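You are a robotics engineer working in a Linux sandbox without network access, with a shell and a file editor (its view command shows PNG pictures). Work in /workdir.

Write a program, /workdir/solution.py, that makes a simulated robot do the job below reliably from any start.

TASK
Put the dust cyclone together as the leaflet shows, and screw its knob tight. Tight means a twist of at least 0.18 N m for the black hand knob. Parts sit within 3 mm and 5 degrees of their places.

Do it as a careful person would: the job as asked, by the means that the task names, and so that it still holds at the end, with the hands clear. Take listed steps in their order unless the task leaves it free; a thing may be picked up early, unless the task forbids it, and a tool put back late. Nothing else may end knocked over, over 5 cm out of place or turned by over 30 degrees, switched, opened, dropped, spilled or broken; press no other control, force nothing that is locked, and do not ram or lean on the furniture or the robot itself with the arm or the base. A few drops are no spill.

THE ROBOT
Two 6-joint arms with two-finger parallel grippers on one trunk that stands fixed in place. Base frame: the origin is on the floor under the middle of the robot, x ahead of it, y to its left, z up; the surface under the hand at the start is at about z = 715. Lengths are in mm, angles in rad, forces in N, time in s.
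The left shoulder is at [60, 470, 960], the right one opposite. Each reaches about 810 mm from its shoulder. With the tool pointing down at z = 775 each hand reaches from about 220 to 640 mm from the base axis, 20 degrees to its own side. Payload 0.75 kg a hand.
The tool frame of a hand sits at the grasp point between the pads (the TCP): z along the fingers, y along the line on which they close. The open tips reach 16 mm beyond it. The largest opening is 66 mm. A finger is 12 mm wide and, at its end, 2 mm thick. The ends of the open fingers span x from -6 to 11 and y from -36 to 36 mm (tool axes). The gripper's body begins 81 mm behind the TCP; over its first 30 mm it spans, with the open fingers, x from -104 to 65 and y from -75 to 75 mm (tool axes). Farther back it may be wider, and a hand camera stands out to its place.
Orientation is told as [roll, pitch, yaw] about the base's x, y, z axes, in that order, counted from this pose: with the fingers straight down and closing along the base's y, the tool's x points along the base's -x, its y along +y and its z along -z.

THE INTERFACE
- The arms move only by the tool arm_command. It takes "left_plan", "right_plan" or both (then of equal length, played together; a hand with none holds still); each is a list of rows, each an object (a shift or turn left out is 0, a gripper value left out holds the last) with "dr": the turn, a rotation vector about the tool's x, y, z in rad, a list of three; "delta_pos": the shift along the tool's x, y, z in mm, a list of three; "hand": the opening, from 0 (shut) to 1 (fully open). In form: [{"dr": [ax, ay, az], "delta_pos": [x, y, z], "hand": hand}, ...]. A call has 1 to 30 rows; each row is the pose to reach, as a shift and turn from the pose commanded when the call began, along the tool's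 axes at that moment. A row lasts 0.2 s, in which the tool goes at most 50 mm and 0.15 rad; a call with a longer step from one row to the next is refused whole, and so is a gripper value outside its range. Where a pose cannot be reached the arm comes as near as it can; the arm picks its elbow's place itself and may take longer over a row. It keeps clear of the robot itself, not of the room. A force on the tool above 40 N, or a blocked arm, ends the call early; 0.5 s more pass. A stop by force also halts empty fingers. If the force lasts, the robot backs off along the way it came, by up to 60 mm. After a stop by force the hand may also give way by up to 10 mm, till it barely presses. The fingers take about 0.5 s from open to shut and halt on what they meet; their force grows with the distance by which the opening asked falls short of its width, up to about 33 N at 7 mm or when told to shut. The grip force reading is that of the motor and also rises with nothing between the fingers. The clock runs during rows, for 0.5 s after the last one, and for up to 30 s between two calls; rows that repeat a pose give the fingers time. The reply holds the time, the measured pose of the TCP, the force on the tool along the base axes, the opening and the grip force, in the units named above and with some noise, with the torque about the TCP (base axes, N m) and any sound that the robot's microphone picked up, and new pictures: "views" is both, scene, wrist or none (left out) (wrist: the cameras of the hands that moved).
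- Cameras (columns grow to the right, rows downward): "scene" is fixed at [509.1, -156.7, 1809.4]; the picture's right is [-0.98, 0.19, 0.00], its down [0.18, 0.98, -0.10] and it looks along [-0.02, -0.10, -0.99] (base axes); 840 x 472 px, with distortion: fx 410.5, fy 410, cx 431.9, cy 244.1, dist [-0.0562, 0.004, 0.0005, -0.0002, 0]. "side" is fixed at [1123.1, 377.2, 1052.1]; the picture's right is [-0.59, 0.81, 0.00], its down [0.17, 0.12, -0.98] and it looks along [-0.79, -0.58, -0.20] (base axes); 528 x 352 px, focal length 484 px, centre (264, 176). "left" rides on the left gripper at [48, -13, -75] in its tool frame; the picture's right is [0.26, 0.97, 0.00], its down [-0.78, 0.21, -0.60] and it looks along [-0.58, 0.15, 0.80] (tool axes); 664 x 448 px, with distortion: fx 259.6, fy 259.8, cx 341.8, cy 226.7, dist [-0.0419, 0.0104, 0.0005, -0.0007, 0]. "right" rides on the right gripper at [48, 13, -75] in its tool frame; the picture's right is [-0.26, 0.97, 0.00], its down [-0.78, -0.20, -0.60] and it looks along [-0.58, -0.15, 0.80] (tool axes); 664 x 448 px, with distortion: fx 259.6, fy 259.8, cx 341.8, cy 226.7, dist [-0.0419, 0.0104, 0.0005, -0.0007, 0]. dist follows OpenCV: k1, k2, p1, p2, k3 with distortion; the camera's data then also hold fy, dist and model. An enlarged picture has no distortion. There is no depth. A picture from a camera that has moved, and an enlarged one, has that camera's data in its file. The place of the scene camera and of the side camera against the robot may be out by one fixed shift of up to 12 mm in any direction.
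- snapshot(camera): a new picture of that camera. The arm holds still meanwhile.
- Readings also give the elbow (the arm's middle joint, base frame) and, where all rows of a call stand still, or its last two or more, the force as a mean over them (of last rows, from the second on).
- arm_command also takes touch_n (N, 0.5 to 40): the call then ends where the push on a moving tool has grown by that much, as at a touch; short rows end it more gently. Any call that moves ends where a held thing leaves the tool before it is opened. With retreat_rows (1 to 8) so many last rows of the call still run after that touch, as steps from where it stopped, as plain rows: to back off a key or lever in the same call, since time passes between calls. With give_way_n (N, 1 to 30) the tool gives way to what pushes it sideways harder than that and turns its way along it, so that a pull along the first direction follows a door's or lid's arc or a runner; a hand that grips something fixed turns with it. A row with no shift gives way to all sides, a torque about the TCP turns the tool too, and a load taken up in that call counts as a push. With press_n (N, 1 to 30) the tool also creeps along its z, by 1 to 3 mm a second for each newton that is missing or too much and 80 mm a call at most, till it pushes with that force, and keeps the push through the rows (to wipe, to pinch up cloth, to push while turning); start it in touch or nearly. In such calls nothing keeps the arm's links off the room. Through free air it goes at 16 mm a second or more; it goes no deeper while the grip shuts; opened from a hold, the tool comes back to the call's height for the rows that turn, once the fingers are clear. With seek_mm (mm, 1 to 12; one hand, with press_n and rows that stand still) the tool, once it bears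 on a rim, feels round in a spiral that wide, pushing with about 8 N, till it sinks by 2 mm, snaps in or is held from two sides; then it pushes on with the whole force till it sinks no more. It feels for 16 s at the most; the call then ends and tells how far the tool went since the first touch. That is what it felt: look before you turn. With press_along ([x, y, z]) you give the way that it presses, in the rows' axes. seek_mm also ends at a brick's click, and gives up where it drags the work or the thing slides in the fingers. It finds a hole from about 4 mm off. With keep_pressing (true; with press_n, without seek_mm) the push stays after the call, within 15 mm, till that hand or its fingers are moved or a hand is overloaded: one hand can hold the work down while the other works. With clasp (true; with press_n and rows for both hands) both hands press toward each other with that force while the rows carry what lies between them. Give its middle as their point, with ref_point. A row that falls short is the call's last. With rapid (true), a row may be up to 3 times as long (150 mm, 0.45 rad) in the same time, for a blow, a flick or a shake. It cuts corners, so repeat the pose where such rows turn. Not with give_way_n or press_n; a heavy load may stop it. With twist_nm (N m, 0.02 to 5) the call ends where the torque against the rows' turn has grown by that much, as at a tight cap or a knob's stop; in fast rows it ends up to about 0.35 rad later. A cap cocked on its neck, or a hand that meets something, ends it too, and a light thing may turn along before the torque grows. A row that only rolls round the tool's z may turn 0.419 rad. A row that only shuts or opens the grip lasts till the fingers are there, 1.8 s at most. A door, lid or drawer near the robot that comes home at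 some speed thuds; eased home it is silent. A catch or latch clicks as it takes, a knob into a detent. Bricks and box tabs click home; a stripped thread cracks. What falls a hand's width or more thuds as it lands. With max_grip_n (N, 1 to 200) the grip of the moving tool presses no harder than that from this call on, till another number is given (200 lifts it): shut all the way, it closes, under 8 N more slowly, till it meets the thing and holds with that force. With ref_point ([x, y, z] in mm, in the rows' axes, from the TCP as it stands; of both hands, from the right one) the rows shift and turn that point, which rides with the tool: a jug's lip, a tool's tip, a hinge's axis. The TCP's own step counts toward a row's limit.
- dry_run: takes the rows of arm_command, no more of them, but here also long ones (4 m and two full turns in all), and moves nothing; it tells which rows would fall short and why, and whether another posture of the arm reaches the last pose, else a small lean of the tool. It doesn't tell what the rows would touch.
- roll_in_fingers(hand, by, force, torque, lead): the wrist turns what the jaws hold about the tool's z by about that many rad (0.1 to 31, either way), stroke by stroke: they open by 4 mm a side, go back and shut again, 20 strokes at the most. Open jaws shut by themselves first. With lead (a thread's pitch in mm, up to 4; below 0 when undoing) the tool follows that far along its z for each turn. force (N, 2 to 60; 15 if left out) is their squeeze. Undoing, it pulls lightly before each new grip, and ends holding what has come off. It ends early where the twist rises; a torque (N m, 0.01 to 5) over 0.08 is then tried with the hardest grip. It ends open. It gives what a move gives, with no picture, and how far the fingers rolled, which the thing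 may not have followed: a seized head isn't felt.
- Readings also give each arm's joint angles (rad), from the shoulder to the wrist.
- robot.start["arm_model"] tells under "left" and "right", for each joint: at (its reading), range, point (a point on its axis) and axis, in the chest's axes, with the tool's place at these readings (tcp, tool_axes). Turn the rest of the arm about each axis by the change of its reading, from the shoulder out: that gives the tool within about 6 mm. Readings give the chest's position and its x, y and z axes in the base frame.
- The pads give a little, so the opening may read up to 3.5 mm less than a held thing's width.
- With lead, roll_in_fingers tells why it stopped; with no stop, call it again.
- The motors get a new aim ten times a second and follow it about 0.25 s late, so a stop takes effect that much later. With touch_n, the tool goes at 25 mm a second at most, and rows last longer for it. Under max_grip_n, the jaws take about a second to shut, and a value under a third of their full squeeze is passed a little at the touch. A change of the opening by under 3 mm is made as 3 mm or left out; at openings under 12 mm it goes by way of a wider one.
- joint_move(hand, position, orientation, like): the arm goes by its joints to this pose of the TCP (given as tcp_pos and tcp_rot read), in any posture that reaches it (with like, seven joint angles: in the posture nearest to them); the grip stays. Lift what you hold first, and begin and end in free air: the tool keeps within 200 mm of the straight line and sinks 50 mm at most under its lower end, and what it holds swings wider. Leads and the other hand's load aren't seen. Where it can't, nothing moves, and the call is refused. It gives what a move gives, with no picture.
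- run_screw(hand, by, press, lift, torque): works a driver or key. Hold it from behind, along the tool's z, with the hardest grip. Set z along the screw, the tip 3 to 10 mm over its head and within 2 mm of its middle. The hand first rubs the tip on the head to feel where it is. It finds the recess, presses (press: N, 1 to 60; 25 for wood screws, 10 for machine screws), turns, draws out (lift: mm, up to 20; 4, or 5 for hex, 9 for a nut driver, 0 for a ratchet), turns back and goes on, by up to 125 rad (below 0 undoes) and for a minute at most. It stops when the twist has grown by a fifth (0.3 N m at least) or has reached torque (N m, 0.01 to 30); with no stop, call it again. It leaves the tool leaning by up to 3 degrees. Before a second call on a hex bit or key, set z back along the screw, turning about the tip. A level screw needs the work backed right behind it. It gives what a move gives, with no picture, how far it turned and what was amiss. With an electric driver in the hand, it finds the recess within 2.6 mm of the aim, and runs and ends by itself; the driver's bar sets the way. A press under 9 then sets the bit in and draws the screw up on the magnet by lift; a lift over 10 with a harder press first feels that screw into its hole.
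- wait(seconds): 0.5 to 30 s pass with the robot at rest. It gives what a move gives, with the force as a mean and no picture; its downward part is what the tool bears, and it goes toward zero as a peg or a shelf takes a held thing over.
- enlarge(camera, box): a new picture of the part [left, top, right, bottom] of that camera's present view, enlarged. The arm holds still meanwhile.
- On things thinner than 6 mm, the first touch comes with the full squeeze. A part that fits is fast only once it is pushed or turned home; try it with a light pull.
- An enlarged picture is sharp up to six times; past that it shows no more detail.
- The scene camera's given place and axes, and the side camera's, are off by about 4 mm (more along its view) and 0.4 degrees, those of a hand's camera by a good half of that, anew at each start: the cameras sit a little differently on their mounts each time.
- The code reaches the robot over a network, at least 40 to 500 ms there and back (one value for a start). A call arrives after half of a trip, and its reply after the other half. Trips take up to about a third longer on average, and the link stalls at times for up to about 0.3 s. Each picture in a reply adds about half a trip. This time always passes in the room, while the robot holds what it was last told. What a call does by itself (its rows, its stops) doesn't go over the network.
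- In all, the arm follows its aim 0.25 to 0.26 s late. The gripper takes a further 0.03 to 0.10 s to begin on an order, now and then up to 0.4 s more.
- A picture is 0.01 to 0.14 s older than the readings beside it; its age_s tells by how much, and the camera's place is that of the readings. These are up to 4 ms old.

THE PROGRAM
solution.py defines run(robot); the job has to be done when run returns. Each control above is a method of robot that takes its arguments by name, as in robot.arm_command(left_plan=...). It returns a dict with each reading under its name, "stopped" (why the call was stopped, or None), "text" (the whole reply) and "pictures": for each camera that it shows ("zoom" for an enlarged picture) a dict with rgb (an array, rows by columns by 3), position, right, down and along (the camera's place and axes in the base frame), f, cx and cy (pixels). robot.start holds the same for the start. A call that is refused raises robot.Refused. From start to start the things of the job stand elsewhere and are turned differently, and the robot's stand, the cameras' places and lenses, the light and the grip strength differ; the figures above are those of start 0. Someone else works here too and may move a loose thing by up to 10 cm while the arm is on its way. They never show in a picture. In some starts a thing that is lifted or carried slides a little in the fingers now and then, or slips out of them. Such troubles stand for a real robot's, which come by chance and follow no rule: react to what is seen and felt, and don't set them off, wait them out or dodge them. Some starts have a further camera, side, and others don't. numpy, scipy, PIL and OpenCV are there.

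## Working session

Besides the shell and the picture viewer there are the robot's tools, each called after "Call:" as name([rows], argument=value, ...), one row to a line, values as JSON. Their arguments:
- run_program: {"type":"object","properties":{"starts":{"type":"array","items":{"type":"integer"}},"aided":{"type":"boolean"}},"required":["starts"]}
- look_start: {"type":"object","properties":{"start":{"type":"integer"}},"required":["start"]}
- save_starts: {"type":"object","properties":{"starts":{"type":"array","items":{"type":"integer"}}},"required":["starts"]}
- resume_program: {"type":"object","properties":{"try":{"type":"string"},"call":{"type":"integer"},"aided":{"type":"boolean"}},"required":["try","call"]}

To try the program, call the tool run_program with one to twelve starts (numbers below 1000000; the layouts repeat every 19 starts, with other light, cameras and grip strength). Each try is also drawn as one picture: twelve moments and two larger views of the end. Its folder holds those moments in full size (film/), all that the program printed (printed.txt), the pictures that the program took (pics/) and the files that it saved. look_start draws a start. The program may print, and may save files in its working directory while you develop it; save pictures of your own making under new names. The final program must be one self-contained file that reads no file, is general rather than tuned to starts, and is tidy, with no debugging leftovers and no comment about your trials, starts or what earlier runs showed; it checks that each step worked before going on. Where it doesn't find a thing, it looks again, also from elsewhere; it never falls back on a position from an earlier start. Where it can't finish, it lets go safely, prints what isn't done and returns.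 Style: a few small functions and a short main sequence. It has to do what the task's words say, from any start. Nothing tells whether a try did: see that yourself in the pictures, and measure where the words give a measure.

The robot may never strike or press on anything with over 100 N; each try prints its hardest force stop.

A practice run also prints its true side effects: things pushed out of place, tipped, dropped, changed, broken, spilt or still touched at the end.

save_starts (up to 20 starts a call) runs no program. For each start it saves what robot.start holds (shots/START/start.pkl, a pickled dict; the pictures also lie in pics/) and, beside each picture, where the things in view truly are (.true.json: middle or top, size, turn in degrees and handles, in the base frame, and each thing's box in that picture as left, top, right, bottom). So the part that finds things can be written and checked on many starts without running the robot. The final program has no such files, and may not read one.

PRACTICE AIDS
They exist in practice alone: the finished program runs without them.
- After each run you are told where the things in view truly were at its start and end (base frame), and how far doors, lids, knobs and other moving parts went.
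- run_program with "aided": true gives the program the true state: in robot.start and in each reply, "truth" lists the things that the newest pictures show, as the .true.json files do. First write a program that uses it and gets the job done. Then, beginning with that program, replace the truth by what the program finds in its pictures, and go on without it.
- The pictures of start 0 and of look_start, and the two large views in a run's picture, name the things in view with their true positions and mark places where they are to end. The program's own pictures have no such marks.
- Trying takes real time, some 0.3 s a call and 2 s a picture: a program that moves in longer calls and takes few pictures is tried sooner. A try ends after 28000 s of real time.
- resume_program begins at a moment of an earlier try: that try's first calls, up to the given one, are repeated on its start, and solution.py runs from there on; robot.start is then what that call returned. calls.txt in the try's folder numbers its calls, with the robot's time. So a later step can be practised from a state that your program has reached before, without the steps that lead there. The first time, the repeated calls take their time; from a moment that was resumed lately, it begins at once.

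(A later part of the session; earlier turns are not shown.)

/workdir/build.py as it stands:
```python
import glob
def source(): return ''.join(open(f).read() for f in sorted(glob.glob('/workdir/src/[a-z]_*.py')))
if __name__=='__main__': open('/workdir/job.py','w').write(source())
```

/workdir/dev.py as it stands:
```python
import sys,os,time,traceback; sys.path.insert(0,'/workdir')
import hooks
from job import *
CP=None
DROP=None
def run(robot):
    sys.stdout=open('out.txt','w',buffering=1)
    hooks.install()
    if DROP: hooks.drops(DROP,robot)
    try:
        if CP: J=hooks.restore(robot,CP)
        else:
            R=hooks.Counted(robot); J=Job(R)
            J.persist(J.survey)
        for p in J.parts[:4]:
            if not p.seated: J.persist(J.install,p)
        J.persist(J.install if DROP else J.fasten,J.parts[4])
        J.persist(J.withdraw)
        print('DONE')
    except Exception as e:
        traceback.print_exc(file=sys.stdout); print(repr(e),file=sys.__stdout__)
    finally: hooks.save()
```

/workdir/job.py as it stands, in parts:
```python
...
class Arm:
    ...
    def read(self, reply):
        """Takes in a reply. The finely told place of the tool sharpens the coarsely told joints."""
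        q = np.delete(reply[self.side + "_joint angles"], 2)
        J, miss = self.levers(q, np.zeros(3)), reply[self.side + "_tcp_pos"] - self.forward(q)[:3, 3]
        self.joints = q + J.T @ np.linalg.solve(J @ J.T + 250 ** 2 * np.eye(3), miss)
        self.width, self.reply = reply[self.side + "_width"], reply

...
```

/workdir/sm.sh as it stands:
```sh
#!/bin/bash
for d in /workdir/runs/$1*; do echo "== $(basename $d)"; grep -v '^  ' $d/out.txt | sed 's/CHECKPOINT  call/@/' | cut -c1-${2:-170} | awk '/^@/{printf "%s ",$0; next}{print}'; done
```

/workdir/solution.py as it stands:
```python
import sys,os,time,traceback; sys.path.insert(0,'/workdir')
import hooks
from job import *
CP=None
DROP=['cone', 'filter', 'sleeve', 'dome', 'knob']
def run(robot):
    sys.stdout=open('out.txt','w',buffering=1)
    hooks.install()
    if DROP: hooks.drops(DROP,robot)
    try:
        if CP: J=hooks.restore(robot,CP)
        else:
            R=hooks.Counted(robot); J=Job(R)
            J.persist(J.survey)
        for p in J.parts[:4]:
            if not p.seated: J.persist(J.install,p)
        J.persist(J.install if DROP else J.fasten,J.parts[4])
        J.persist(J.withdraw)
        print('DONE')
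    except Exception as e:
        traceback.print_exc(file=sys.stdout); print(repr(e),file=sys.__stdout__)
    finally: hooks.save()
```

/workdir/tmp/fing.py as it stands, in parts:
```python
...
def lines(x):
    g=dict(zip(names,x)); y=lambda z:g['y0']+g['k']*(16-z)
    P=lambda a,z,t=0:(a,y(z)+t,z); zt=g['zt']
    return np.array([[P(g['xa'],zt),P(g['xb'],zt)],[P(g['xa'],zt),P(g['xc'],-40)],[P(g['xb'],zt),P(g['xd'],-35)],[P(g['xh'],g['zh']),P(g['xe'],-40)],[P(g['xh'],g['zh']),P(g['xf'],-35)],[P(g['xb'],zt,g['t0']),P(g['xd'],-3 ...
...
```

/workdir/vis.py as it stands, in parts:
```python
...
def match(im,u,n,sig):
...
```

Call:
run_program(starts=[0,2,3,4,7,8,12,17], aided=true)

```text
start 0: the program ran to its end; ended at 736 s after 460 calls; force stops 0; side effects: none; picture: runs/040_start0/film.png
truly, at the start (base frame, mm): orange cone middle [433.0, -69.0, 749.0], turned 72.0 degrees; pleated filter middle [345.0, 125.0, 753.0], turned -142.0 degrees; mesh sleeve middle [317.0, -124.0, 753.0], turned 132.0 degrees; clear dome middle [415.0, -175.0, 774.0], turned -90.0 degrees; black hand knob middle [485.0, 173.0, 737.0], turned 76.0 degrees; cyclone foot middle [404.0, 30.0, 797.0], turned -90.0 degrees; grey job board middle [385.0, 30.0, 729.0], turned -90.0 degrees; cyclone leaflet middle [372.0, -509.0, 848.0], turned -90.0 degrees; hand vacuum cord middle [576.0, -275.0, 721.0]
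truly, at the end (base frame, mm): orange cone middle [423.0, 30.0, 755.0], turned 21.0 degrees; pleated filter middle [424.0, 30.0, 803.0], turned -145.0 degrees; mesh sleeve middle [424.0, 31.0, 803.0], turned 130.0 degrees; clear dome middle [424.0, 30.0, 808.0], turned -4.0 degrees; black hand knob middle [424.0, 30.0, 873.0], turned 32.0 degrees; cyclone leaflet middle [372.0, -509.0, 848.0], turned -90.0 degrees; hand vacuum cord middle [576.0, -275.0, 721.0]; yellow desk fan middle [748.0, -502.0, 862.0], turned 89.0 degrees; hand vacuum switch middle [761.0, -300.0, 864.0], turned to -11.0 degrees (shut -11.0, open 11.0); silver hand vacuum middle [684.0, -293.0, 797.0], turned 85.0 degrees; fan rotor middle [764.0, -502.0, 870.0], turned to -0.0 degrees (shut 0.0, open 360.0); fan speed knob middle [820.0, -444.0, 975.0], turned to 0.0 degrees (shut 0.0, open 100.0)
truly, parts that move: dust cup release button slides from 0 (shut) to 3 (open) mm: -0 at the start, -0 to -0 on the way, -0 at the end; hand vacuum switch turns from -11 (shut) to 11 (open) degrees: -11 at the start, -11 to -11 on the way, -11 at the end; fan rotor turns from 0 (shut) to 360 (open) degrees: -0 at the start, -0 to -0 on the way, -0 at the end; fan speed knob turns from 0 (shut) to 100 (open) degrees: 0 at the start, 0 to 0 on the way, 0 at the end

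start 2: the program ran to its end; ended at 794 s after 483 calls; force stops 0; side effects: none; picture: runs/040_start2/film.png
truly, at the start (base frame, mm): orange cone middle [397.0, 164.0, 749.0], turned -156.0 degrees; pleated filter middle [478.0, 213.0, 753.0], turned -97.0 degrees; mesh sleeve middle [313.0, -250.0, 753.0], turned 154.0 degrees; clear dome middle [419.0, -202.0, 774.0], turned 100.0 degrees; black hand knob middle [436.0, 72.0, 737.0], turned 14.0 degrees; cyclone foot middle [404.0, -20.0, 797.0], turned -90.0 degrees; grey job board middle [385.0, -20.0, 729.0], turned -90.0 degrees; black hand vacuum plug middle [595.0, -50.0, 734.0], turned -25.0 degrees; hand vacuum cord middle [576.0, -325.0, 721.0]
truly, at the end (base frame, mm): orange cone middle [424.0, -20.0, 755.0], turned -93.0 degrees; pleated filter middle [424.0, -20.0, 803.0], turned 165.0 degrees; mesh sleeve middle [424.0, -19.0, 803.0], turned -131.0 degrees; clear dome middle [424.0, -21.0, 808.0], turned 167.0 degrees; black hand knob middle [542.0, 24.0, 725.0], turned 71.0 degrees; cyclone foot middle [404.0, -20.0, 797.0], turned -91.0 degrees; grey job board middle [385.0, -20.0, 729.0], turned -90.0 degrees; cyclone leaflet middle [390.0, -560.0, 848.0], turned -87.0 degrees; black hand vacuum plug middle [595.0, -50.0, 734.0], turned -25.0 degrees; hand vacuum cord middle [576.0, -325.0, 721.0]; hand vacuum switch middle [761.0, -350.0, 864.0], turned to -11.0 degrees (shut -11.0, open 11.0); silver hand vacuum middle [684.0, -343.0, 797.0], turned 85.0 degrees; yellow desk fan middle [748.0, -552.0, 862.0], turned 89.0 degrees; steel parts dish middle [700.0, 225.0, 723.0], turned 94.0 degrees
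truly, parts that move: hand vacuum switch turns from -11 (shut) to 11 (open) degrees: -11 at the start, -11 to -11 on the way, -11 at the end; dust cup release button slides from 0 (shut) to 3 (open) mm: -0 at the start, -0 to -0 on the way, -0 at the end
Failure('too many attempts')

start 3: the program ran to its end; ended at 778 s after 423 calls; force stops 0; side effects: none; picture: runs/040_start3/film.png
truly, at the start (base frame, mm): orange cone middle [406.0, 91.0, 749.0], turned -7.0 degrees; pleated filter middle [329.0, 164.0, 753.0], turned 50.0 degrees; mesh sleeve middle [267.0, -281.0, 753.0], turned 131.0 degrees; clear dome middle [383.0, -288.0, 774.0], turned 28.0 degrees; black hand knob middle [405.0, -184.0, 737.0], turned -109.0 degrees; cyclone foot middle [354.0, -70.0, 797.0], turned -90.0 degrees; grey job board middle [335.0, -70.0, 729.0], turned -90.0 degrees; hand vacuum switch middle [711.0, -400.0, 864.0], turned to -11.0 degrees (shut -11.0, open 11.0); cyclone leaflet middle [338.0, -596.0, 848.0], turned -89.0 degrees; hand vacuum cord middle [526.0, -375.0, 721.0]; silver hand vacuum middle [634.0, -393.0, 797.0], turned 85.0 degrees; dust cup release button middle [712.0, -374.0, 826.0], slid to -0.0 (shut 0.0, open 3.0); yellow desk fan middle [698.0, -602.0, 862.0], turned 89.0 degrees; fan rotor middle [714.0, -602.0, 870.0], turned to -0.0 degrees (shut 0.0, open 360.0); black hand vacuum plug middle [545.0, -100.0, 734.0], turned -25.0 degrees; grit crumb middle [627.0, 25.0, 718.0], turned 71.0 degrees
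truly, at the end (base frame, mm): orange cone middle [372.0, -67.0, 755.0], turned 71.0 degrees; pleated filter middle [372.0, -67.0, 803.0], turned -147.0 degrees; mesh sleeve middle [309.0, -367.0, 742.0], turned -103.0 degrees; clear dome middle [308.0, -232.0, 774.0], turned 8.0 degrees; black hand knob middle [405.0, -184.0, 737.0], turned -109.0 degrees; cyclone foot middle [352.0, -68.0, 797.0], turned -87.0 degrees; grey job board middle [335.0, -70.0, 729.0], turned -90.0 degrees; hand vacuum cord middle [526.0, -375.0, 721.0]; black hand vacuum plug middle [545.0, -100.0, 734.0], turned -25.0 degrees; cyclone leaflet middle [338.0, -596.0, 848.0], turned -89.0 degrees; silver hand vacuum middle [634.0, -393.0, 797.0], turned 85.0 degrees; dust cup release button middle [712.0, -374.0, 826.0], slid to -0.0 (shut 0.0, open 3.0); hand vacuum switch middle [711.0, -400.0, 864.0], turned to -11.0 degrees (shut -11.0, open 11.0); grit crumb middle [627.0, 25.0, 718.0], turned 71.0 degrees
truly, parts that move: hand vacuum switch turns from -11 (shut) to 11 (open) degrees: -11 at the start, -11 to -11 on the way, -11 at the end; dust cup release button slides from 0 (shut) to 3 (open) mm: -0 at the start, -0 to -0 on the way, -0 at the end; fan rotor turns from 0 (shut) to 360 (open) degrees: -0 at the start, -0 to -0 on the way, -0 at the end
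Failure('too many attempts')

start 4: the program ran to its end; ended at 856 s after 504 calls; force stops 0; side effects: none; picture: runs/040_start4/film.png
truly, at the start (base frame, mm): orange cone middle [320.0, 13.0, 749.0], turned 103.0 degrees; pleated filter middle [477.0, 121.0, 753.0], turned -40.0 degrees; mesh sleeve middle [333.0, -217.0, 753.0], turned 71.0 degrees; clear dome middle [368.0, -337.0, 774.0], turned -174.0 degrees; black hand knob middle [437.0, 24.0, 737.0], turned -105.0 degrees; cyclone foot middle [404.0, -120.0, 797.0], turned -90.0 degrees; grey job board middle [385.0, -120.0, 729.0], turned -90.0 degrees; grit crumb by the sockets middle [636.0, 44.0, 717.0], turned 55.0 degrees; black hand vacuum plug middle [595.0, -150.0, 734.0], turned -25.0 degrees; hand vacuum cord middle [576.0, -425.0, 721.0]; steel parts dish middle [700.0, 125.0, 723.0], turned 94.0 degrees
truly, at the end (base frame, mm): orange cone middle [423.0, -120.0, 755.0], turned 83.0 degrees; pleated filter middle [423.0, -120.0, 803.0], turned -111.0 degrees; mesh sleeve middle [423.0, -121.0, 803.0], turned 87.0 degrees; clear dome middle [424.0, -120.0, 808.0], turned -178.0 degrees; black hand knob middle [424.0, -120.0, 873.0], turned 42.0 degrees; cyclone leaflet middle [396.0, -638.0, 848.0], turned -91.0 degrees; hand vacuum cord middle [576.0, -425.0, 721.0]; cyclone foot middle [404.0, -120.0, 797.0], turned -90.0 degrees; grey job board middle [385.0, -120.0, 729.0], turned -90.0 degrees; silver hand vacuum middle [684.0, -443.0, 797.0], turned 85.0 degrees
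truly, parts that move: dust cup release button slides from 0 (shut) to 3 (open) mm: -0 at the start, -0 to -0 on the way, -0 at the end; hand vacuum switch turns from -11 (shut) to 11 (open) degrees: -11 at the start, -11 to -11 on the way, -11 at the end

start 7: the program ran to its end; ended at 1640 s after 521 calls; force stops 0; side effects: none; picture: runs/040_start7/film.png
truly, at the start (base frame, mm): orange cone middle [307.0, 172.0, 749.0], turned -109.0 degrees; pleated filter middle [319.0, 258.0, 753.0], turned 178.0 degrees; mesh sleeve middle [261.0, -158.0, 753.0], turned -162.0 degrees; clear dome middle [407.0, -99.0, 774.0], turned 172.0 degrees; black hand knob middle [411.0, 172.0, 737.0], turned 158.0 degrees; cyclone foot middle [354.0, 30.0, 797.0], turned -90.0 degrees; grey job board middle [335.0, 30.0, 729.0], turned -90.0 degrees; black hand vacuum plug middle [545.0, 0.0, 734.0], turned -25.0 degrees; hand vacuum cord middle [526.0, -275.0, 721.0]; grit crumb middle [626.0, 111.0, 718.0], turned -130.0 degrees; grit crumb middle [651.0, 82.0, 717.0], turned 18.0 degrees; grit crumb by the sockets middle [582.0, 285.0, 718.0], turned -58.0 degrees; grit crumb by the sockets middle [589.0, 223.0, 718.0], turned 22.0 degrees; silver hand vacuum middle [634.0, -293.0, 797.0], turned 85.0 degrees
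truly, at the end (base frame, mm): orange cone middle [372.0, 33.0, 755.0], turned -154.0 degrees; pleated filter middle [373.0, 33.0, 803.0], turned 12.0 degrees; mesh sleeve middle [373.0, 34.0, 803.0], turned 120.0 degrees; clear dome middle [649.0, -170.0, 764.0], turned 42.0 degrees; black hand knob middle [411.0, 172.0, 737.0], turned 158.0 degrees; cyclone foot middle [353.0, 32.0, 797.0], turned -89.0 degrees; grey job board middle [335.0, 30.0, 729.0], turned -90.0 degrees; grit crumb by the sockets middle [582.0, 285.0, 718.0], turned -58.0 degrees; grit crumb by the sockets middle [589.0, 223.0, 718.0], turned 22.0 degrees; black hand vacuum plug middle [545.0, 0.0, 734.0], turned -25.0 degrees; steel parts dish middle [650.0, 275.0, 723.0], turned 94.0 degrees
truly, parts that move: hand vacuum switch turns from -11 (shut) to 11 (open) degrees: -11 at the start, -11 to -11 on the way, -11 at the end; dust cup release button slides from 0 (shut) to 3 (open) mm: -0 at the start, -0 to -0 on the way, -0 at the end; fan speed knob turns from 0 (shut) to 100 (open) degrees: 0 at the start, 0 to 0 on the way, 0 at the end; fan rotor turns from 0 (shut) to 360 (open) degrees: -0 at the start, -0 to -0 on the way, -0 at the end
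Failure('not found: dome')

start 8: the program ran to its end; ended at 406 s after 234 calls; force stops 0; side effects: none; picture: runs/040_start8/film.png
truly, at the start (base frame, mm): orange cone middle [274.0, 93.0, 749.0], turned 38.0 degrees; pleated filter middle [398.0, -6.0, 753.0], turned -76.0 degrees; mesh sleeve middle [400.0, -229.0, 753.0], turned 77.0 degrees; clear dome middle [315.0, -342.0, 774.0], turned -99.0 degrees; black hand knob middle [429.0, 133.0, 737.0], turned 167.0 degrees; cyclone foot middle [354.0, -120.0, 797.0], turned -90.0 degrees; grey job board middle [335.0, -120.0, 729.0], turned -90.0 degrees; black hand vacuum plug middle [545.0, -150.0, 734.0], turned -25.0 degrees; hand vacuum cord middle [526.0, -425.0, 721.0]
truly, at the end (base frame, mm): orange cone middle [375.0, -119.0, 755.0], turned -99.0 degrees; pleated filter middle [460.0, -49.0, 738.0], turned 179.0 degrees; mesh sleeve middle [400.0, -229.0, 753.0], turned 77.0 degrees; clear dome middle [315.0, -342.0, 774.0], turned -99.0 degrees; black hand knob middle [429.0, 133.0, 737.0], turned 167.0 degrees; cyclone foot middle [355.0, -119.0, 797.0], turned -88.0 degrees; grey job board middle [335.0, -120.0, 729.0], turned -90.0 degrees; black hand vacuum plug middle [545.0, -150.0, 734.0], turned -25.0 degrees; grit crumb by the sockets middle [589.0, 73.0, 718.0], turned 22.0 degrees; grit crumb by the sockets middle [589.0, 90.0, 717.0], turned -29.0 degrees; hand vacuum cord middle [526.0, -425.0, 721.0]; hand vacuum switch middle [711.0, -450.0, 864.0], turned to -11.0 degrees (shut -11.0, open 11.0); cyclone leaflet middle [339.0, -649.0, 848.0], turned -90.0 degrees; silver hand vacuum middle [634.0, -443.0, 797.0], turned 85.0 degrees; dust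 cup release button middle [712.0, -424.0, 826.0], slid to -0.0 (shut 0.0, open 3.0); steel parts dish middle [650.0, 125.0, 723.0], turned 94.0 degrees
truly, parts that move: dust cup release button slides from 0 (shut) to 3 (open) mm: -0 at the start, -0 to -0 on the way, -0 at the end; hand vacuum switch turns from -11 (shut) to 11 (open) degrees: -11 at the start, -11 to -11 on the way, -11 at the end; fan speed knob turns from 0 (shut) to 100 (open) degrees: 0 at the start, 0 to 0 on the way, 0 at the end
Failure('too many attempts')

start 12: the program ran to its end; ended at 1063 s after 580 calls; force stops 0; side effects: none; picture: runs/040_start12/film.png
truly, at the start (base frame, mm): orange cone middle [335.0, 72.0, 749.0], turned -117.0 degrees; pleated filter middle [425.0, 111.0, 753.0], turned -56.0 degrees; mesh sleeve middle [441.0, 28.0, 753.0], turned 16.0 degrees; clear dome middle [453.0, -221.0, 774.0], turned -10.0 degrees; black hand knob middle [323.0, 185.0, 737.0], turned 76.0 degrees; cyclone foot middle [404.0, -70.0, 797.0], turned -90.0 degrees; grey job board middle [385.0, -70.0, 729.0], turned -90.0 degrees; black hand vacuum plug middle [595.0, -100.0, 734.0], turned -25.0 degrees; hand vacuum cord middle [576.0, -375.0, 721.0]; silver hand vacuum middle [684.0, -393.0, 797.0], turned 85.0 degrees
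truly, at the end (base frame, mm): orange cone middle [422.0, -70.0, 755.0], turned -147.0 degrees; pleated filter middle [422.0, -71.0, 803.0], turned -12.0 degrees; mesh sleeve middle [423.0, -71.0, 803.0], turned 92.0 degrees; clear dome middle [422.0, -70.0, 808.0], turned -13.0 degrees; black hand knob middle [422.0, -70.0, 873.0], turned 136.0 degrees; cyclone leaflet middle [400.0, -605.0, 848.0], turned -92.0 degrees; hand vacuum cord middle [576.0, -375.0, 721.0]; hand vacuum switch middle [761.0, -400.0, 864.0], turned to -11.0 degrees (shut -11.0, open 11.0); silver hand vacuum middle [684.0, -393.0, 797.0], turned 85.0 degrees
truly, parts that move: dust cup release button slides from 0 (shut) to 3 (open) mm: -0 at the start, -0 to -0 on the way, -0 at the end; hand vacuum switch turns from -11 (shut) to 11 (open) degrees: -11 at the start, -11 to -11 on the way, -11 at the end; fan rotor turns from 0 (shut) to 360 (open) degrees: -0 at the start, -0 to -0 on the way, -0 at the end; fan speed knob turns from 0 (shut) to 100 (open) degrees: 0 at the start, 0 to 0 on the way, 0 at the end

start 17: the program ran to its end; ended at 860 s after 359 calls; force stops 0; side effects: cy filter on the floor; picture: runs/040_start17/film.png
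truly, at the start (base frame, mm): orange cone middle [410.0, 70.0, 749.0], turned 94.0 degrees; pleated filter middle [335.0, 213.0, 753.0], turned 10.0 degrees; mesh sleeve middle [395.0, -120.0, 753.0], turned 4.0 degrees; clear dome middle [365.0, -225.0, 774.0], turned -90.0 degrees; black hand knob middle [384.0, 135.0, 737.0], turned -119.0 degrees; cyclone foot middle [354.0, -20.0, 797.0], turned -90.0 degrees; grey job board middle [335.0, -20.0, 729.0], turned -90.0 degrees; black hand vacuum plug middle [545.0, -50.0, 734.0], turned -25.0 degrees; hand vacuum cord middle [526.0, -325.0, 721.0]; grit crumb middle [626.0, 61.0, 718.0], turned -130.0 degrees; steel parts dish middle [650.0, 225.0, 723.0], turned 94.0 degrees
truly, at the end (base frame, mm): orange cone middle [372.0, -17.0, 755.0], turned 175.0 degrees; pleated filter middle [-662.0, 688.0, 26.0], turned 146.0 degrees; mesh sleeve middle [395.0, -120.0, 753.0], turned 4.0 degrees; clear dome middle [365.0, -225.0, 774.0], turned -90.0 degrees; black hand knob middle [384.0, 136.0, 737.0], turned -119.0 degrees; cyclone foot middle [352.0, -18.0, 797.0], turned -87.0 degrees; grey job board middle [335.0, -20.0, 729.0], turned -90.0 degrees; black hand vacuum plug middle [545.0, -50.0, 734.0], turned -25.0 degrees; hand vacuum cord middle [526.0, -325.0, 721.0]
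truly, parts that move: dust cup release button slides from 0 (shut) to 3 (open) mm: -0 at the start, -0 to -0 on the way, -0 at the end; fan rotor turns from 0 (shut) to 360 (open) degrees: -0 at the start, -0 to -0 on the way, -0 at the end; hand vacuum switch turns from -11 (shut) to 11 (open) degrees: -11 at the start, -11 to -11 on the way, -11 at the end; fan speed knob turns from 0 (shut) to 100 (open) degrees: 0 at the start, 0 to 0 on the way, 0 at the end
Failure('not found: filter')
```

```bash
cd /workdir; ./sm.sh 040 110 | grep -v '^peck\|^end' | sed 's/@ [0-9]* t [0-9.]* //g' | cut -c1-130
```

```text
== 040_start0
cone right [ 0.2 15.  15. ]
DROP cone from 104 tilt 37
Trying again: dropped.
cone right [ 0.2 14.9 15. ]
filter left [0.1 5.1 5. ]
DROP filter from 83 tilt 35
Trying again: dropped.
filter left [0.4 4.8 5. ]
sleeve left [ 0.5 20.5 20. ]
DROP sleeve from 131 tilt 15
Trying again: dropped.
sleeve left [ 0.5 20.5 20. ]
dome right [ 0.3 20.2 20. ]
DROP dome from 94 tilt 19
Trying again: dropped.
dome right [ 0.3 25.2 25. ]
knob left [0.5 5.1 6.1]
DROP knob from 69 tilt 34
Trying again: dropped.
knob left [179.4  50.4 -57.3]
knob left [89.7 49.7 40. ]
DONE
== 040_start12
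cone right [ 0.4 10.1 10. ]
DROP cone from 128 tilt 29
Trying again: dropped.
cone right [ 0.3 15.2 15. ]
filter left [ 0.3 24.9 25. ]
DROP filter from 62 tilt 21
Trying again: dropped.
filter left [ 0. 25. 25.]
sleeve right [ 0.3 14.9 15. ]
DROP sleeve from 85 tilt 37
Trying again: dropped.
sleeve left [ 98.8  19.8 -57.3]
sleeve left [ 0.6 24.9 25. ]
dome right [0.3 4.7 5. ]
DROP dome from 76 tilt 25
Trying again: dropped.
dome right [0.2 4.8 5. ]
knob left [ 0.2 25.2 25. ]
DROP knob from 58 tilt 29
Trying again: dropped.
knob left [179.1  49.4 -57.3]
knob left [89.6 52.5 40. ]
DONE
== 040_start17
cone left [ 0.5  9.5 10. ]
DROP cone from 110 tilt 16
Trying again: dropped.
cone left [ 73.4  29.1 -57.3]
cone left [ 0.9 10.8 10. ]
filter left [ 0.1 10.  10. ]
DROP filter from 82 tilt 24
Trying again: dropped.
Traceback (most recent call last):
job.Failure: not found: filter
== 040_start2
cone left [ 0.2 14.9 15. ]
DROP cone from 120 tilt 19
Trying again: dropped.
cone left [179.7  39.9 -57.3]
Trying again: the left arm was stopped in row 8 (left hand): the held thing left the tool.
cone left [ 0.4 20.4 20. ]
filter left [ 0.2 14.8 15. ]
Trying again: the filter is no longer where it was.
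filter left [ 0.4 14.6 15. ]
DROP filter from 55 tilt 39
Trying again: dropped.
filter left [ 0.4 14.7 15. ]
sleeve right [ 0.7 20.6 20. ]
DROP sleeve from 83 tilt 35
Trying again: dropped.
sleeve right [ 0.2 10.  10. ]
dome right [ 0.3 14.7 15. ]
DROP dome from 69 tilt 17
Trying again: dropped.
dome right [ 0.3 14.8 15. ]
knob left [ 0.7 15.4 15. ]
DROP knob from 85 tilt 20
Trying again: dropped.
Trying again: no hand gets at the knob.
Trying again: no hand gets at the knob.
Trying again: no hand gets at the knob.
Trying again: no hand gets at the knob.
Trying again: no hand gets at the knob.
Trying again: no hand gets at the knob.
Trying again: no hand gets at the knob.
Trying again: no hand gets at the knob.
Trying again: no hand gets at the knob.
Trying again: no hand gets at the knob.
Trying again: no hand gets at the knob.
Trying again: no hand gets at the knob.
Trying again: no hand gets at the knob.
Traceback (most recent call last):
job.Failure: too many attempts
== 040_start3
cone left [ 0.1 20.  20. ]
DROP cone from 55 tilt 18
Trying again: dropped.
cone left [72.7 40.6 40. ]
filter left [ 0.1 20.  20. ]
Trying again: the filter is no longer where it was.
filter right [ 0.4 15.  15. ]
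DROP filter from 100 tilt 16
Trying again: dropped.
filter left [ 90.4  30.4 -57.3]
filter left [ 0.5 19.5 20. ]
sleeve right [ 0.9 10.7 10. ]
DROP sleeve from 111 tilt 19
Trying again: dropped.
dome right [  0.3  10.3 -57.3]
Trying again: no hand gets at the sleeve.
Trying again: no hand gets at the sleeve.
Trying again: no hand gets at the sleeve.
Trying again: no hand gets at the sleeve.
Trying again: no hand gets at the sleeve.
Trying again: no hand gets at the sleeve.
Trying again: no hand gets at the sleeve.
Trying again: no hand gets at the sleeve.
Trying again: no hand gets at the sleeve.
dome right [  0.5   0.5 -57.3]
dome right [  0.1   0.1 -57.3]
dome right [  0.6   0.6 -57.3]
Traceback (most recent call last):
job.Failure: too many attempts
== 040_start4
cone right [0.5 5.1 5. ]
DROP cone from 121 tilt 29
Trying again: dropped.
cone right [0.3 5.  5. ]
filter left [ 0.4 39.8 40. ]
DROP filter from 55 tilt 38
Trying again: dropped.
filter left [ 0. 40. 40.]
sleeve right [0.3 0.3 0. ]
DROP sleeve from 70 tilt 31
Trying again: dropped.
sleeve right [ 90.5  32.  -57.3]
sleeve right [ 2.4 12.2 10. ]
dome right [0.4 5.2 5. ]
DROP dome from 50 tilt 18
Trying again: dropped.
dome right [0.4 0.4 0. ]
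knob right [ 0.8 14.2 15. ]
DROP knob from 97 tilt 27
Trying again: dropped.
knob left [179.   40.9 -57.3]
knob left [ 89.4  30.9 -57.3]
knob left [ 0.8 40.8 40. ]
DONE
== 040_start7
cone left [0.1 0.1 0. ]
DROP cone from 135 tilt 40
Trying again: dropped.
cone left [ 72.7  22.2 -57.3]
cone left [ 0.4  9.7 10. ]
filter left [0.1 0.1 0. ]
Trying again: the filter is no longer where it was.
filter left [ 0.1  9.9 10. ]
DROP filter from 75 tilt 17
Trying again: dropped.
filter left [ 90.6  10.6 -57.3]
filter left [0.1 0.1 0. ]
sleeve right [ 0.8  9.9 10. ]
DROP sleeve from 102 tilt 35
Trying again: dropped.
sleeve right [ 0.7 20.  20. ]
dome right [ 0.4 14.7 15. ]
DROP dome from 73 tilt 18
Trying again: dropped.
Traceback (most recent call last):
job.Failure: not found: dome
== 040_start8
cone right [ 0.6 15.6 15. ]
DROP cone from 91 tilt 21
Trying again: dropped.
cone right [72.6 33.6 40. ]
filter right [0.4 5.  5. ]
DROP filter from 71 tilt 33
Trying again: dropped.
Trying again: no hand gets at the filter.
Trying again: no hand gets at the filter.
Trying again: no hand gets at the filter.
Trying again: no hand gets at the filter.
Trying again: no hand gets at the filter.
Trying again: no hand gets at the filter.
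Trying again: no hand gets at the filter.
Trying again: no hand gets at the filter.
Trying again: no hand gets at the filter.
Trying again: no hand gets at the filter.
Trying again: no hand gets at the filter.
Trying again: no hand gets at the filter.
Trying again: no hand gets at the filter.
Traceback (most recent call last):
job.Failure: too many attempts
```

```bash
cd /workdir; cat > tmp/mine.py <<'E'
import re,glob,collections,sys,numpy as np
np.set_printoptions(suppress=True,precision=2,linewidth=200)
vec=lambda s: np.array(s.split(),float)
G=collections.defaultdict(list); peck=collections.defaultdict(list); ends=collections.defaultdict(list); miss=collections.defaultdict(list)
for f in sorted(sum((glob.glob(f'runs/{p}_*/out.txt') for p in sys.argv[1:]),[])):
    state='survey'; cur=None; lines=open(f).read().split('\n')
    for i,l in enumerate(lines):
        m=re.match(r'(cone|filter|sleeve|dome|knob) (left|right)',l)
        if m: cur=m[1]; state='pick'; continue
        if l.startswith('  fingers') and state=='pick': state='held'
        if l.startswith('end'): state='seat'; ends[cur].append(vec(l[5:-1]))
        if l.startswith('Trying'): state='refind'
        if l.startswith('peck'): peck[cur].append(int(l.split()[1]))
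        m=re.match(r'  move \w+ to \[.*?\] within ([\d.]+) miss \[(.*?)\] calls (\d+)',l)
        if m: miss[m[1]].append((np.linalg.norm(vec(m[2])*[1,1,.5]),int(m[3]),f[5:-8]))
        m=re.match(r'  \[(\d+)\] (locate|recog) (\w+) q=([\d.]+) at \[(.*?)\]',l)
        if m and state not in('survey','refind'):
            if state=='seat' and cur=='knob' and m[3]=='stack': state='screw'
            nxt=lines[i+1]
            if nxt.startswith('Trying') and 'no longer' in nxt and float(m[4])<.3: continue
            if re.match(r'  \[\d+\] (locate|recog) '+m[3],nxt) and state in('held','pick'): continue
            G[state,cur,m[3]].append((float(m[4]),f[9:-8]+':'+m[1]))
for k,v in sorted(G.items()):
    v.sort(); print(k,len(v),np.percentile([q for q,_ in v],[5,50]),v[:4])
for k,v in peck.items(): print('pecks',k,np.bincount(v))
for k,v in ends.items(): print('end',k,np.percentile(np.array(v)[:,2],[0,5,50,95,100]),'xy max',np.hypot(*np.array(v)[:,:2].T).max().round(1))
for k,v in miss.items(): v.sort(); print('within',k,len(v),[(round(float(a),1),b,c) for a,b,c in v[-3:]])
E
python3 tmp/mine.py 032 034 037 038 039
```

```text
('held', 'cone', 'cone') 137 [0.83 0.89] [(0.81, 'start88:35'), (0.81, 'start9:54'), (0.82, 'start104:46'), (0.82, 'start9:55')]
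('held', 'cone', 'foot') 1 [0.69 0.69] [(0.69, 'start6:41')]
('held', 'dome', 'dome') 173 [0.61 0.69] [(0.36, 'start109:224'), (0.37, 'start109:172'), (0.39, 'start109:110'), (0.57, 'start91:68')]
('held', 'dome', 'stack') 4 [0. 0.] [(0.0, 'start109:111'), (0.0, 'start109:173'), (0.0, 'start109:225'), (0.0, 'start9:78')]
('held', 'filter', 'filter') 132 [0.69 0.75] [(0.57, 'start80:36'), (0.63, 'start109:81'), (0.66, 'start70:72'), (0.67, 'start112:46')]
('held', 'knob', 'knob') 152 [0.6  0.69] [(0.32, 'start84:66'), (0.57, 'start73:87'), (0.58, 'start66:86'), (0.59, 'start104:78')]
('held', 'knob', 'stack') 4 [0.63 0.74] [(0.61, 'start113:87'), (0.74, 'start96:75'), (0.75, 'start95:65'), (0.85, 'start79:69')]
('held', 'sleeve', 'sleeve') 138 [0.56 0.66] [(0.47, 'start93:56'), (0.52, 'start110:60'), (0.53, 'start118:45'), (0.54, 'start90:83')]
('held', 'sleeve', 'stack') 5 [0.57 0.62] [(0.56, 'start95:49'), (0.6, 'start117:57'), (0.62, 'start100:78'), (0.63, 'start97:51')]
('pick', 'cone', 'cone') 102 [0.89 0.94] [(0.85, 'start73:46'), (0.86, 'start66:54'), (0.87, 'start109:71'), (0.88, 'start91:40')]
('pick', 'cone', 'foot') 57 [0.56 0.65] [(0.5, 'start3:30'), (0.53, 'start63:34'), (0.55, 'start113:46'), (0.56, 'start113:52')]
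('pick', 'dome', 'dome') 114 [0.68 0.72] [(0.67, 'start101:52'), (0.67, 'start109:196'), (0.67, 'start6:60'), (0.68, 'start109:122')]
('pick', 'dome', 'stack') 44 [0.44 0.48] [(0.42, 'start84:53'), (0.44, 'start118:47'), (0.44, 'start63:55'), (0.44, 'start66:75')]
('pick', 'filter', 'filter') 88 [0.72 0.78] [(0.7, 'start112:43'), (0.7, 'start118:33'), (0.72, 'start94:54'), (0.72, 'start99:33')]
('pick', 'filter', 'stack') 47 [0.58 0.65] [(0.54, 'start63:41'), (0.57, 'start113:59'), (0.58, 'start105:32'), (0.58, 'start94:53')]
('pick', 'knob', 'knob') 91 [0.63 0.72] [(0.57, 'start111:79'), (0.59, 'start73:74'), (0.61, 'start66:84'), (0.63, 'start103:58')]
('pick', 'knob', 'stack') 44 [0.64 0.76] [(0.62, 'start63:62'), (0.64, 'start91:70'), (0.64, 'start94:74'), (0.65, 'start105:53')]
('pick', 'sleeve', 'sleeve') 91 [0.68 0.77] [(0.65, 'start88:47'), (0.66, 'start87:80'), (0.66, 'start88:48'), (0.67, 'start102:60')]
('pick', 'sleeve', 'stack') 47 [0.52 0.58] [(0.5, 'start113:66'), (0.5, 'start94:60'), (0.52, 'start102:58'), (0.53, 'start101:42')]
('screw', 'knob', 'knob') 965 [0.64 0.7 ] [(0.58, 'start94:101'), (0.59, 'start114:86'), (0.6, 'start6:98'), (0.6, 'start94:103')]
('screw', 'knob', 'stack') 89 [0.44 0.65] [(0.4, 'start79:91'), (0.4, 'start96:115'), (0.41, 'start116:99'), (0.41, 'start4:86')]
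('seat', 'cone', 'cone') 46 [0.66 0.74] [(0.0, 'start104:48'), (0.0, 'start9:56'), (0.66, 'start111:55'), (0.66, 'start73:51')]
('seat', 'dome', 'dome') 127 [0.24 0.68] [(0.21, 'start109:204'), (0.21, 'start109:232'), (0.22, 'start109:102'), (0.22, 'start109:142')]
('seat', 'filter', 'filter') 44 [0.57 0.64] [(0.57, 'start112:48'), (0.57, 'start91:52'), (0.57, 'start94:59'), (0.58, 'start95:42')]
('seat', 'knob', 'knob') 43 [0.58 0.65] [(0.54, 'start84:67'), (0.56, 'start103:62'), (0.58, 'start91:76'), (0.59, 'start66:89')]
('seat', 'sleeve', 'sleeve') 44 [0.65 0.71] [(0.47, 'start100:80'), (0.59, 'start88:52'), (0.65, 'start94:66'), (0.66, 'start87:84')]
pecks cone [44  1]
pecks filter [44]
pecks sleeve [44  6]
pecks dome [56  4]
pecks knob [43  6  2  1  1  1  1  1  1  1  1  1]
end cone [ 5.6  13.71 17.3  19.18 19.6 ] xy max 3.8
end filter [47.9  48.33 49.65 51.84 52.4 ] xy max 2.7
end sleeve [48.5  48.93 50.1  51.09 51.9 ] xy max 2.5
end dome [32.2  32.88 34.35 37.23 37.6 ] xy max 2.4
end knob [134.2  134.3  134.8  135.95 136.4 ] xy max 4.3
within 30 600 [(6.2, 1, '039_start110'), (6.6, 1, '039_start114'), (6.8, 1, '032_start66')]
within 15 1262 [(7.1, 1, '039_start107'), (8.8, 1, '039_start107'), (9.6, 1, '037_start105')]
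within 4 815 [(4.0, 1, '037_start98'), (4.0, 1, '038_start9'), (4.0, 1, '039_start107')]
within 2 249 [(3.1, 4, '037_start99'), (3.2, 4, '037_start99'), (3.2, 4, '034_start91')]
within 1.5 238 [(3.0, 4, '039_start114'), (3.2, 4, '032_start63'), (4.3, 4, '034_start87')]
within 0.8 259 [(2.9, 10, '032_start73'), (2.9, 10, '034_start79'), (3.0, 10, '039_start107')]
within 1 398 [(4.0, 3, '034_start87'), (4.2, 3, '037_start101'), (5.8, 3, '032_start73')]
```

```bash
cd /workdir; ls; cat mk.py; wc -l job.py src/*.py; grep -l peck runs/034_*/*.txt | head
```

```text
__pycache__
brief.sh
build.py
dev.py
ed.py
hooks.py
job.py
job_old1.py
job_old3.py
mk.py
pics
runs
shapes.py
shots
sm.sh
solution.py
src
src_old1
src_old2
src_old3
src_old4
src_old5
start0
tmp
vis.py
"usage: mk.py [run call] [drop=a,b] | final  -> writes solution.py"
import sys,subprocess,glob
subprocess.run(['python3','/workdir/build.py'])
args=[a for a in sys.argv[1:] if '=' not in a]; opts=dict(a.split('=') for a in sys.argv[1:] if '=' in a)
if args==['final']:
    s=''.join(l for l in open('/workdir/job.py') if '# DEBUG' not in l)
else:
    s=open('/workdir/dev.py').read()
    if args:
        cp=f'{args[0]}/cp_{args[1]}.pkl'; assert glob.glob('/workdir/runs/'+cp)
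        s=s.replace("CP=None",f"CP={cp!r}")
    if 'drop' in opts: s=s.replace("DROP=None",f"DROP={opts['drop'].split(',')!r}")
open('/workdir/solution.py','w').write(s)
  1079 job.py
    69 src/a_geometry.py
   110 src/b_shapes.py
   221 src/c_vision.py
   183 src/d_arm.py
    78 src/e_plan.py
   400 src/f_job.py
    18 src/g_main.py
  2158 total
runs/034_start77/out.txt
runs/034_start78/out.txt
runs/034_start79/out.txt
runs/034_start80/out.txt
runs/034_start81/out.txt
runs/034_start84/out.txt
runs/034_start87/out.txt
runs/034_start88/out.txt
runs/034_start90/out.txt
runs/034_start91/out.txt
```

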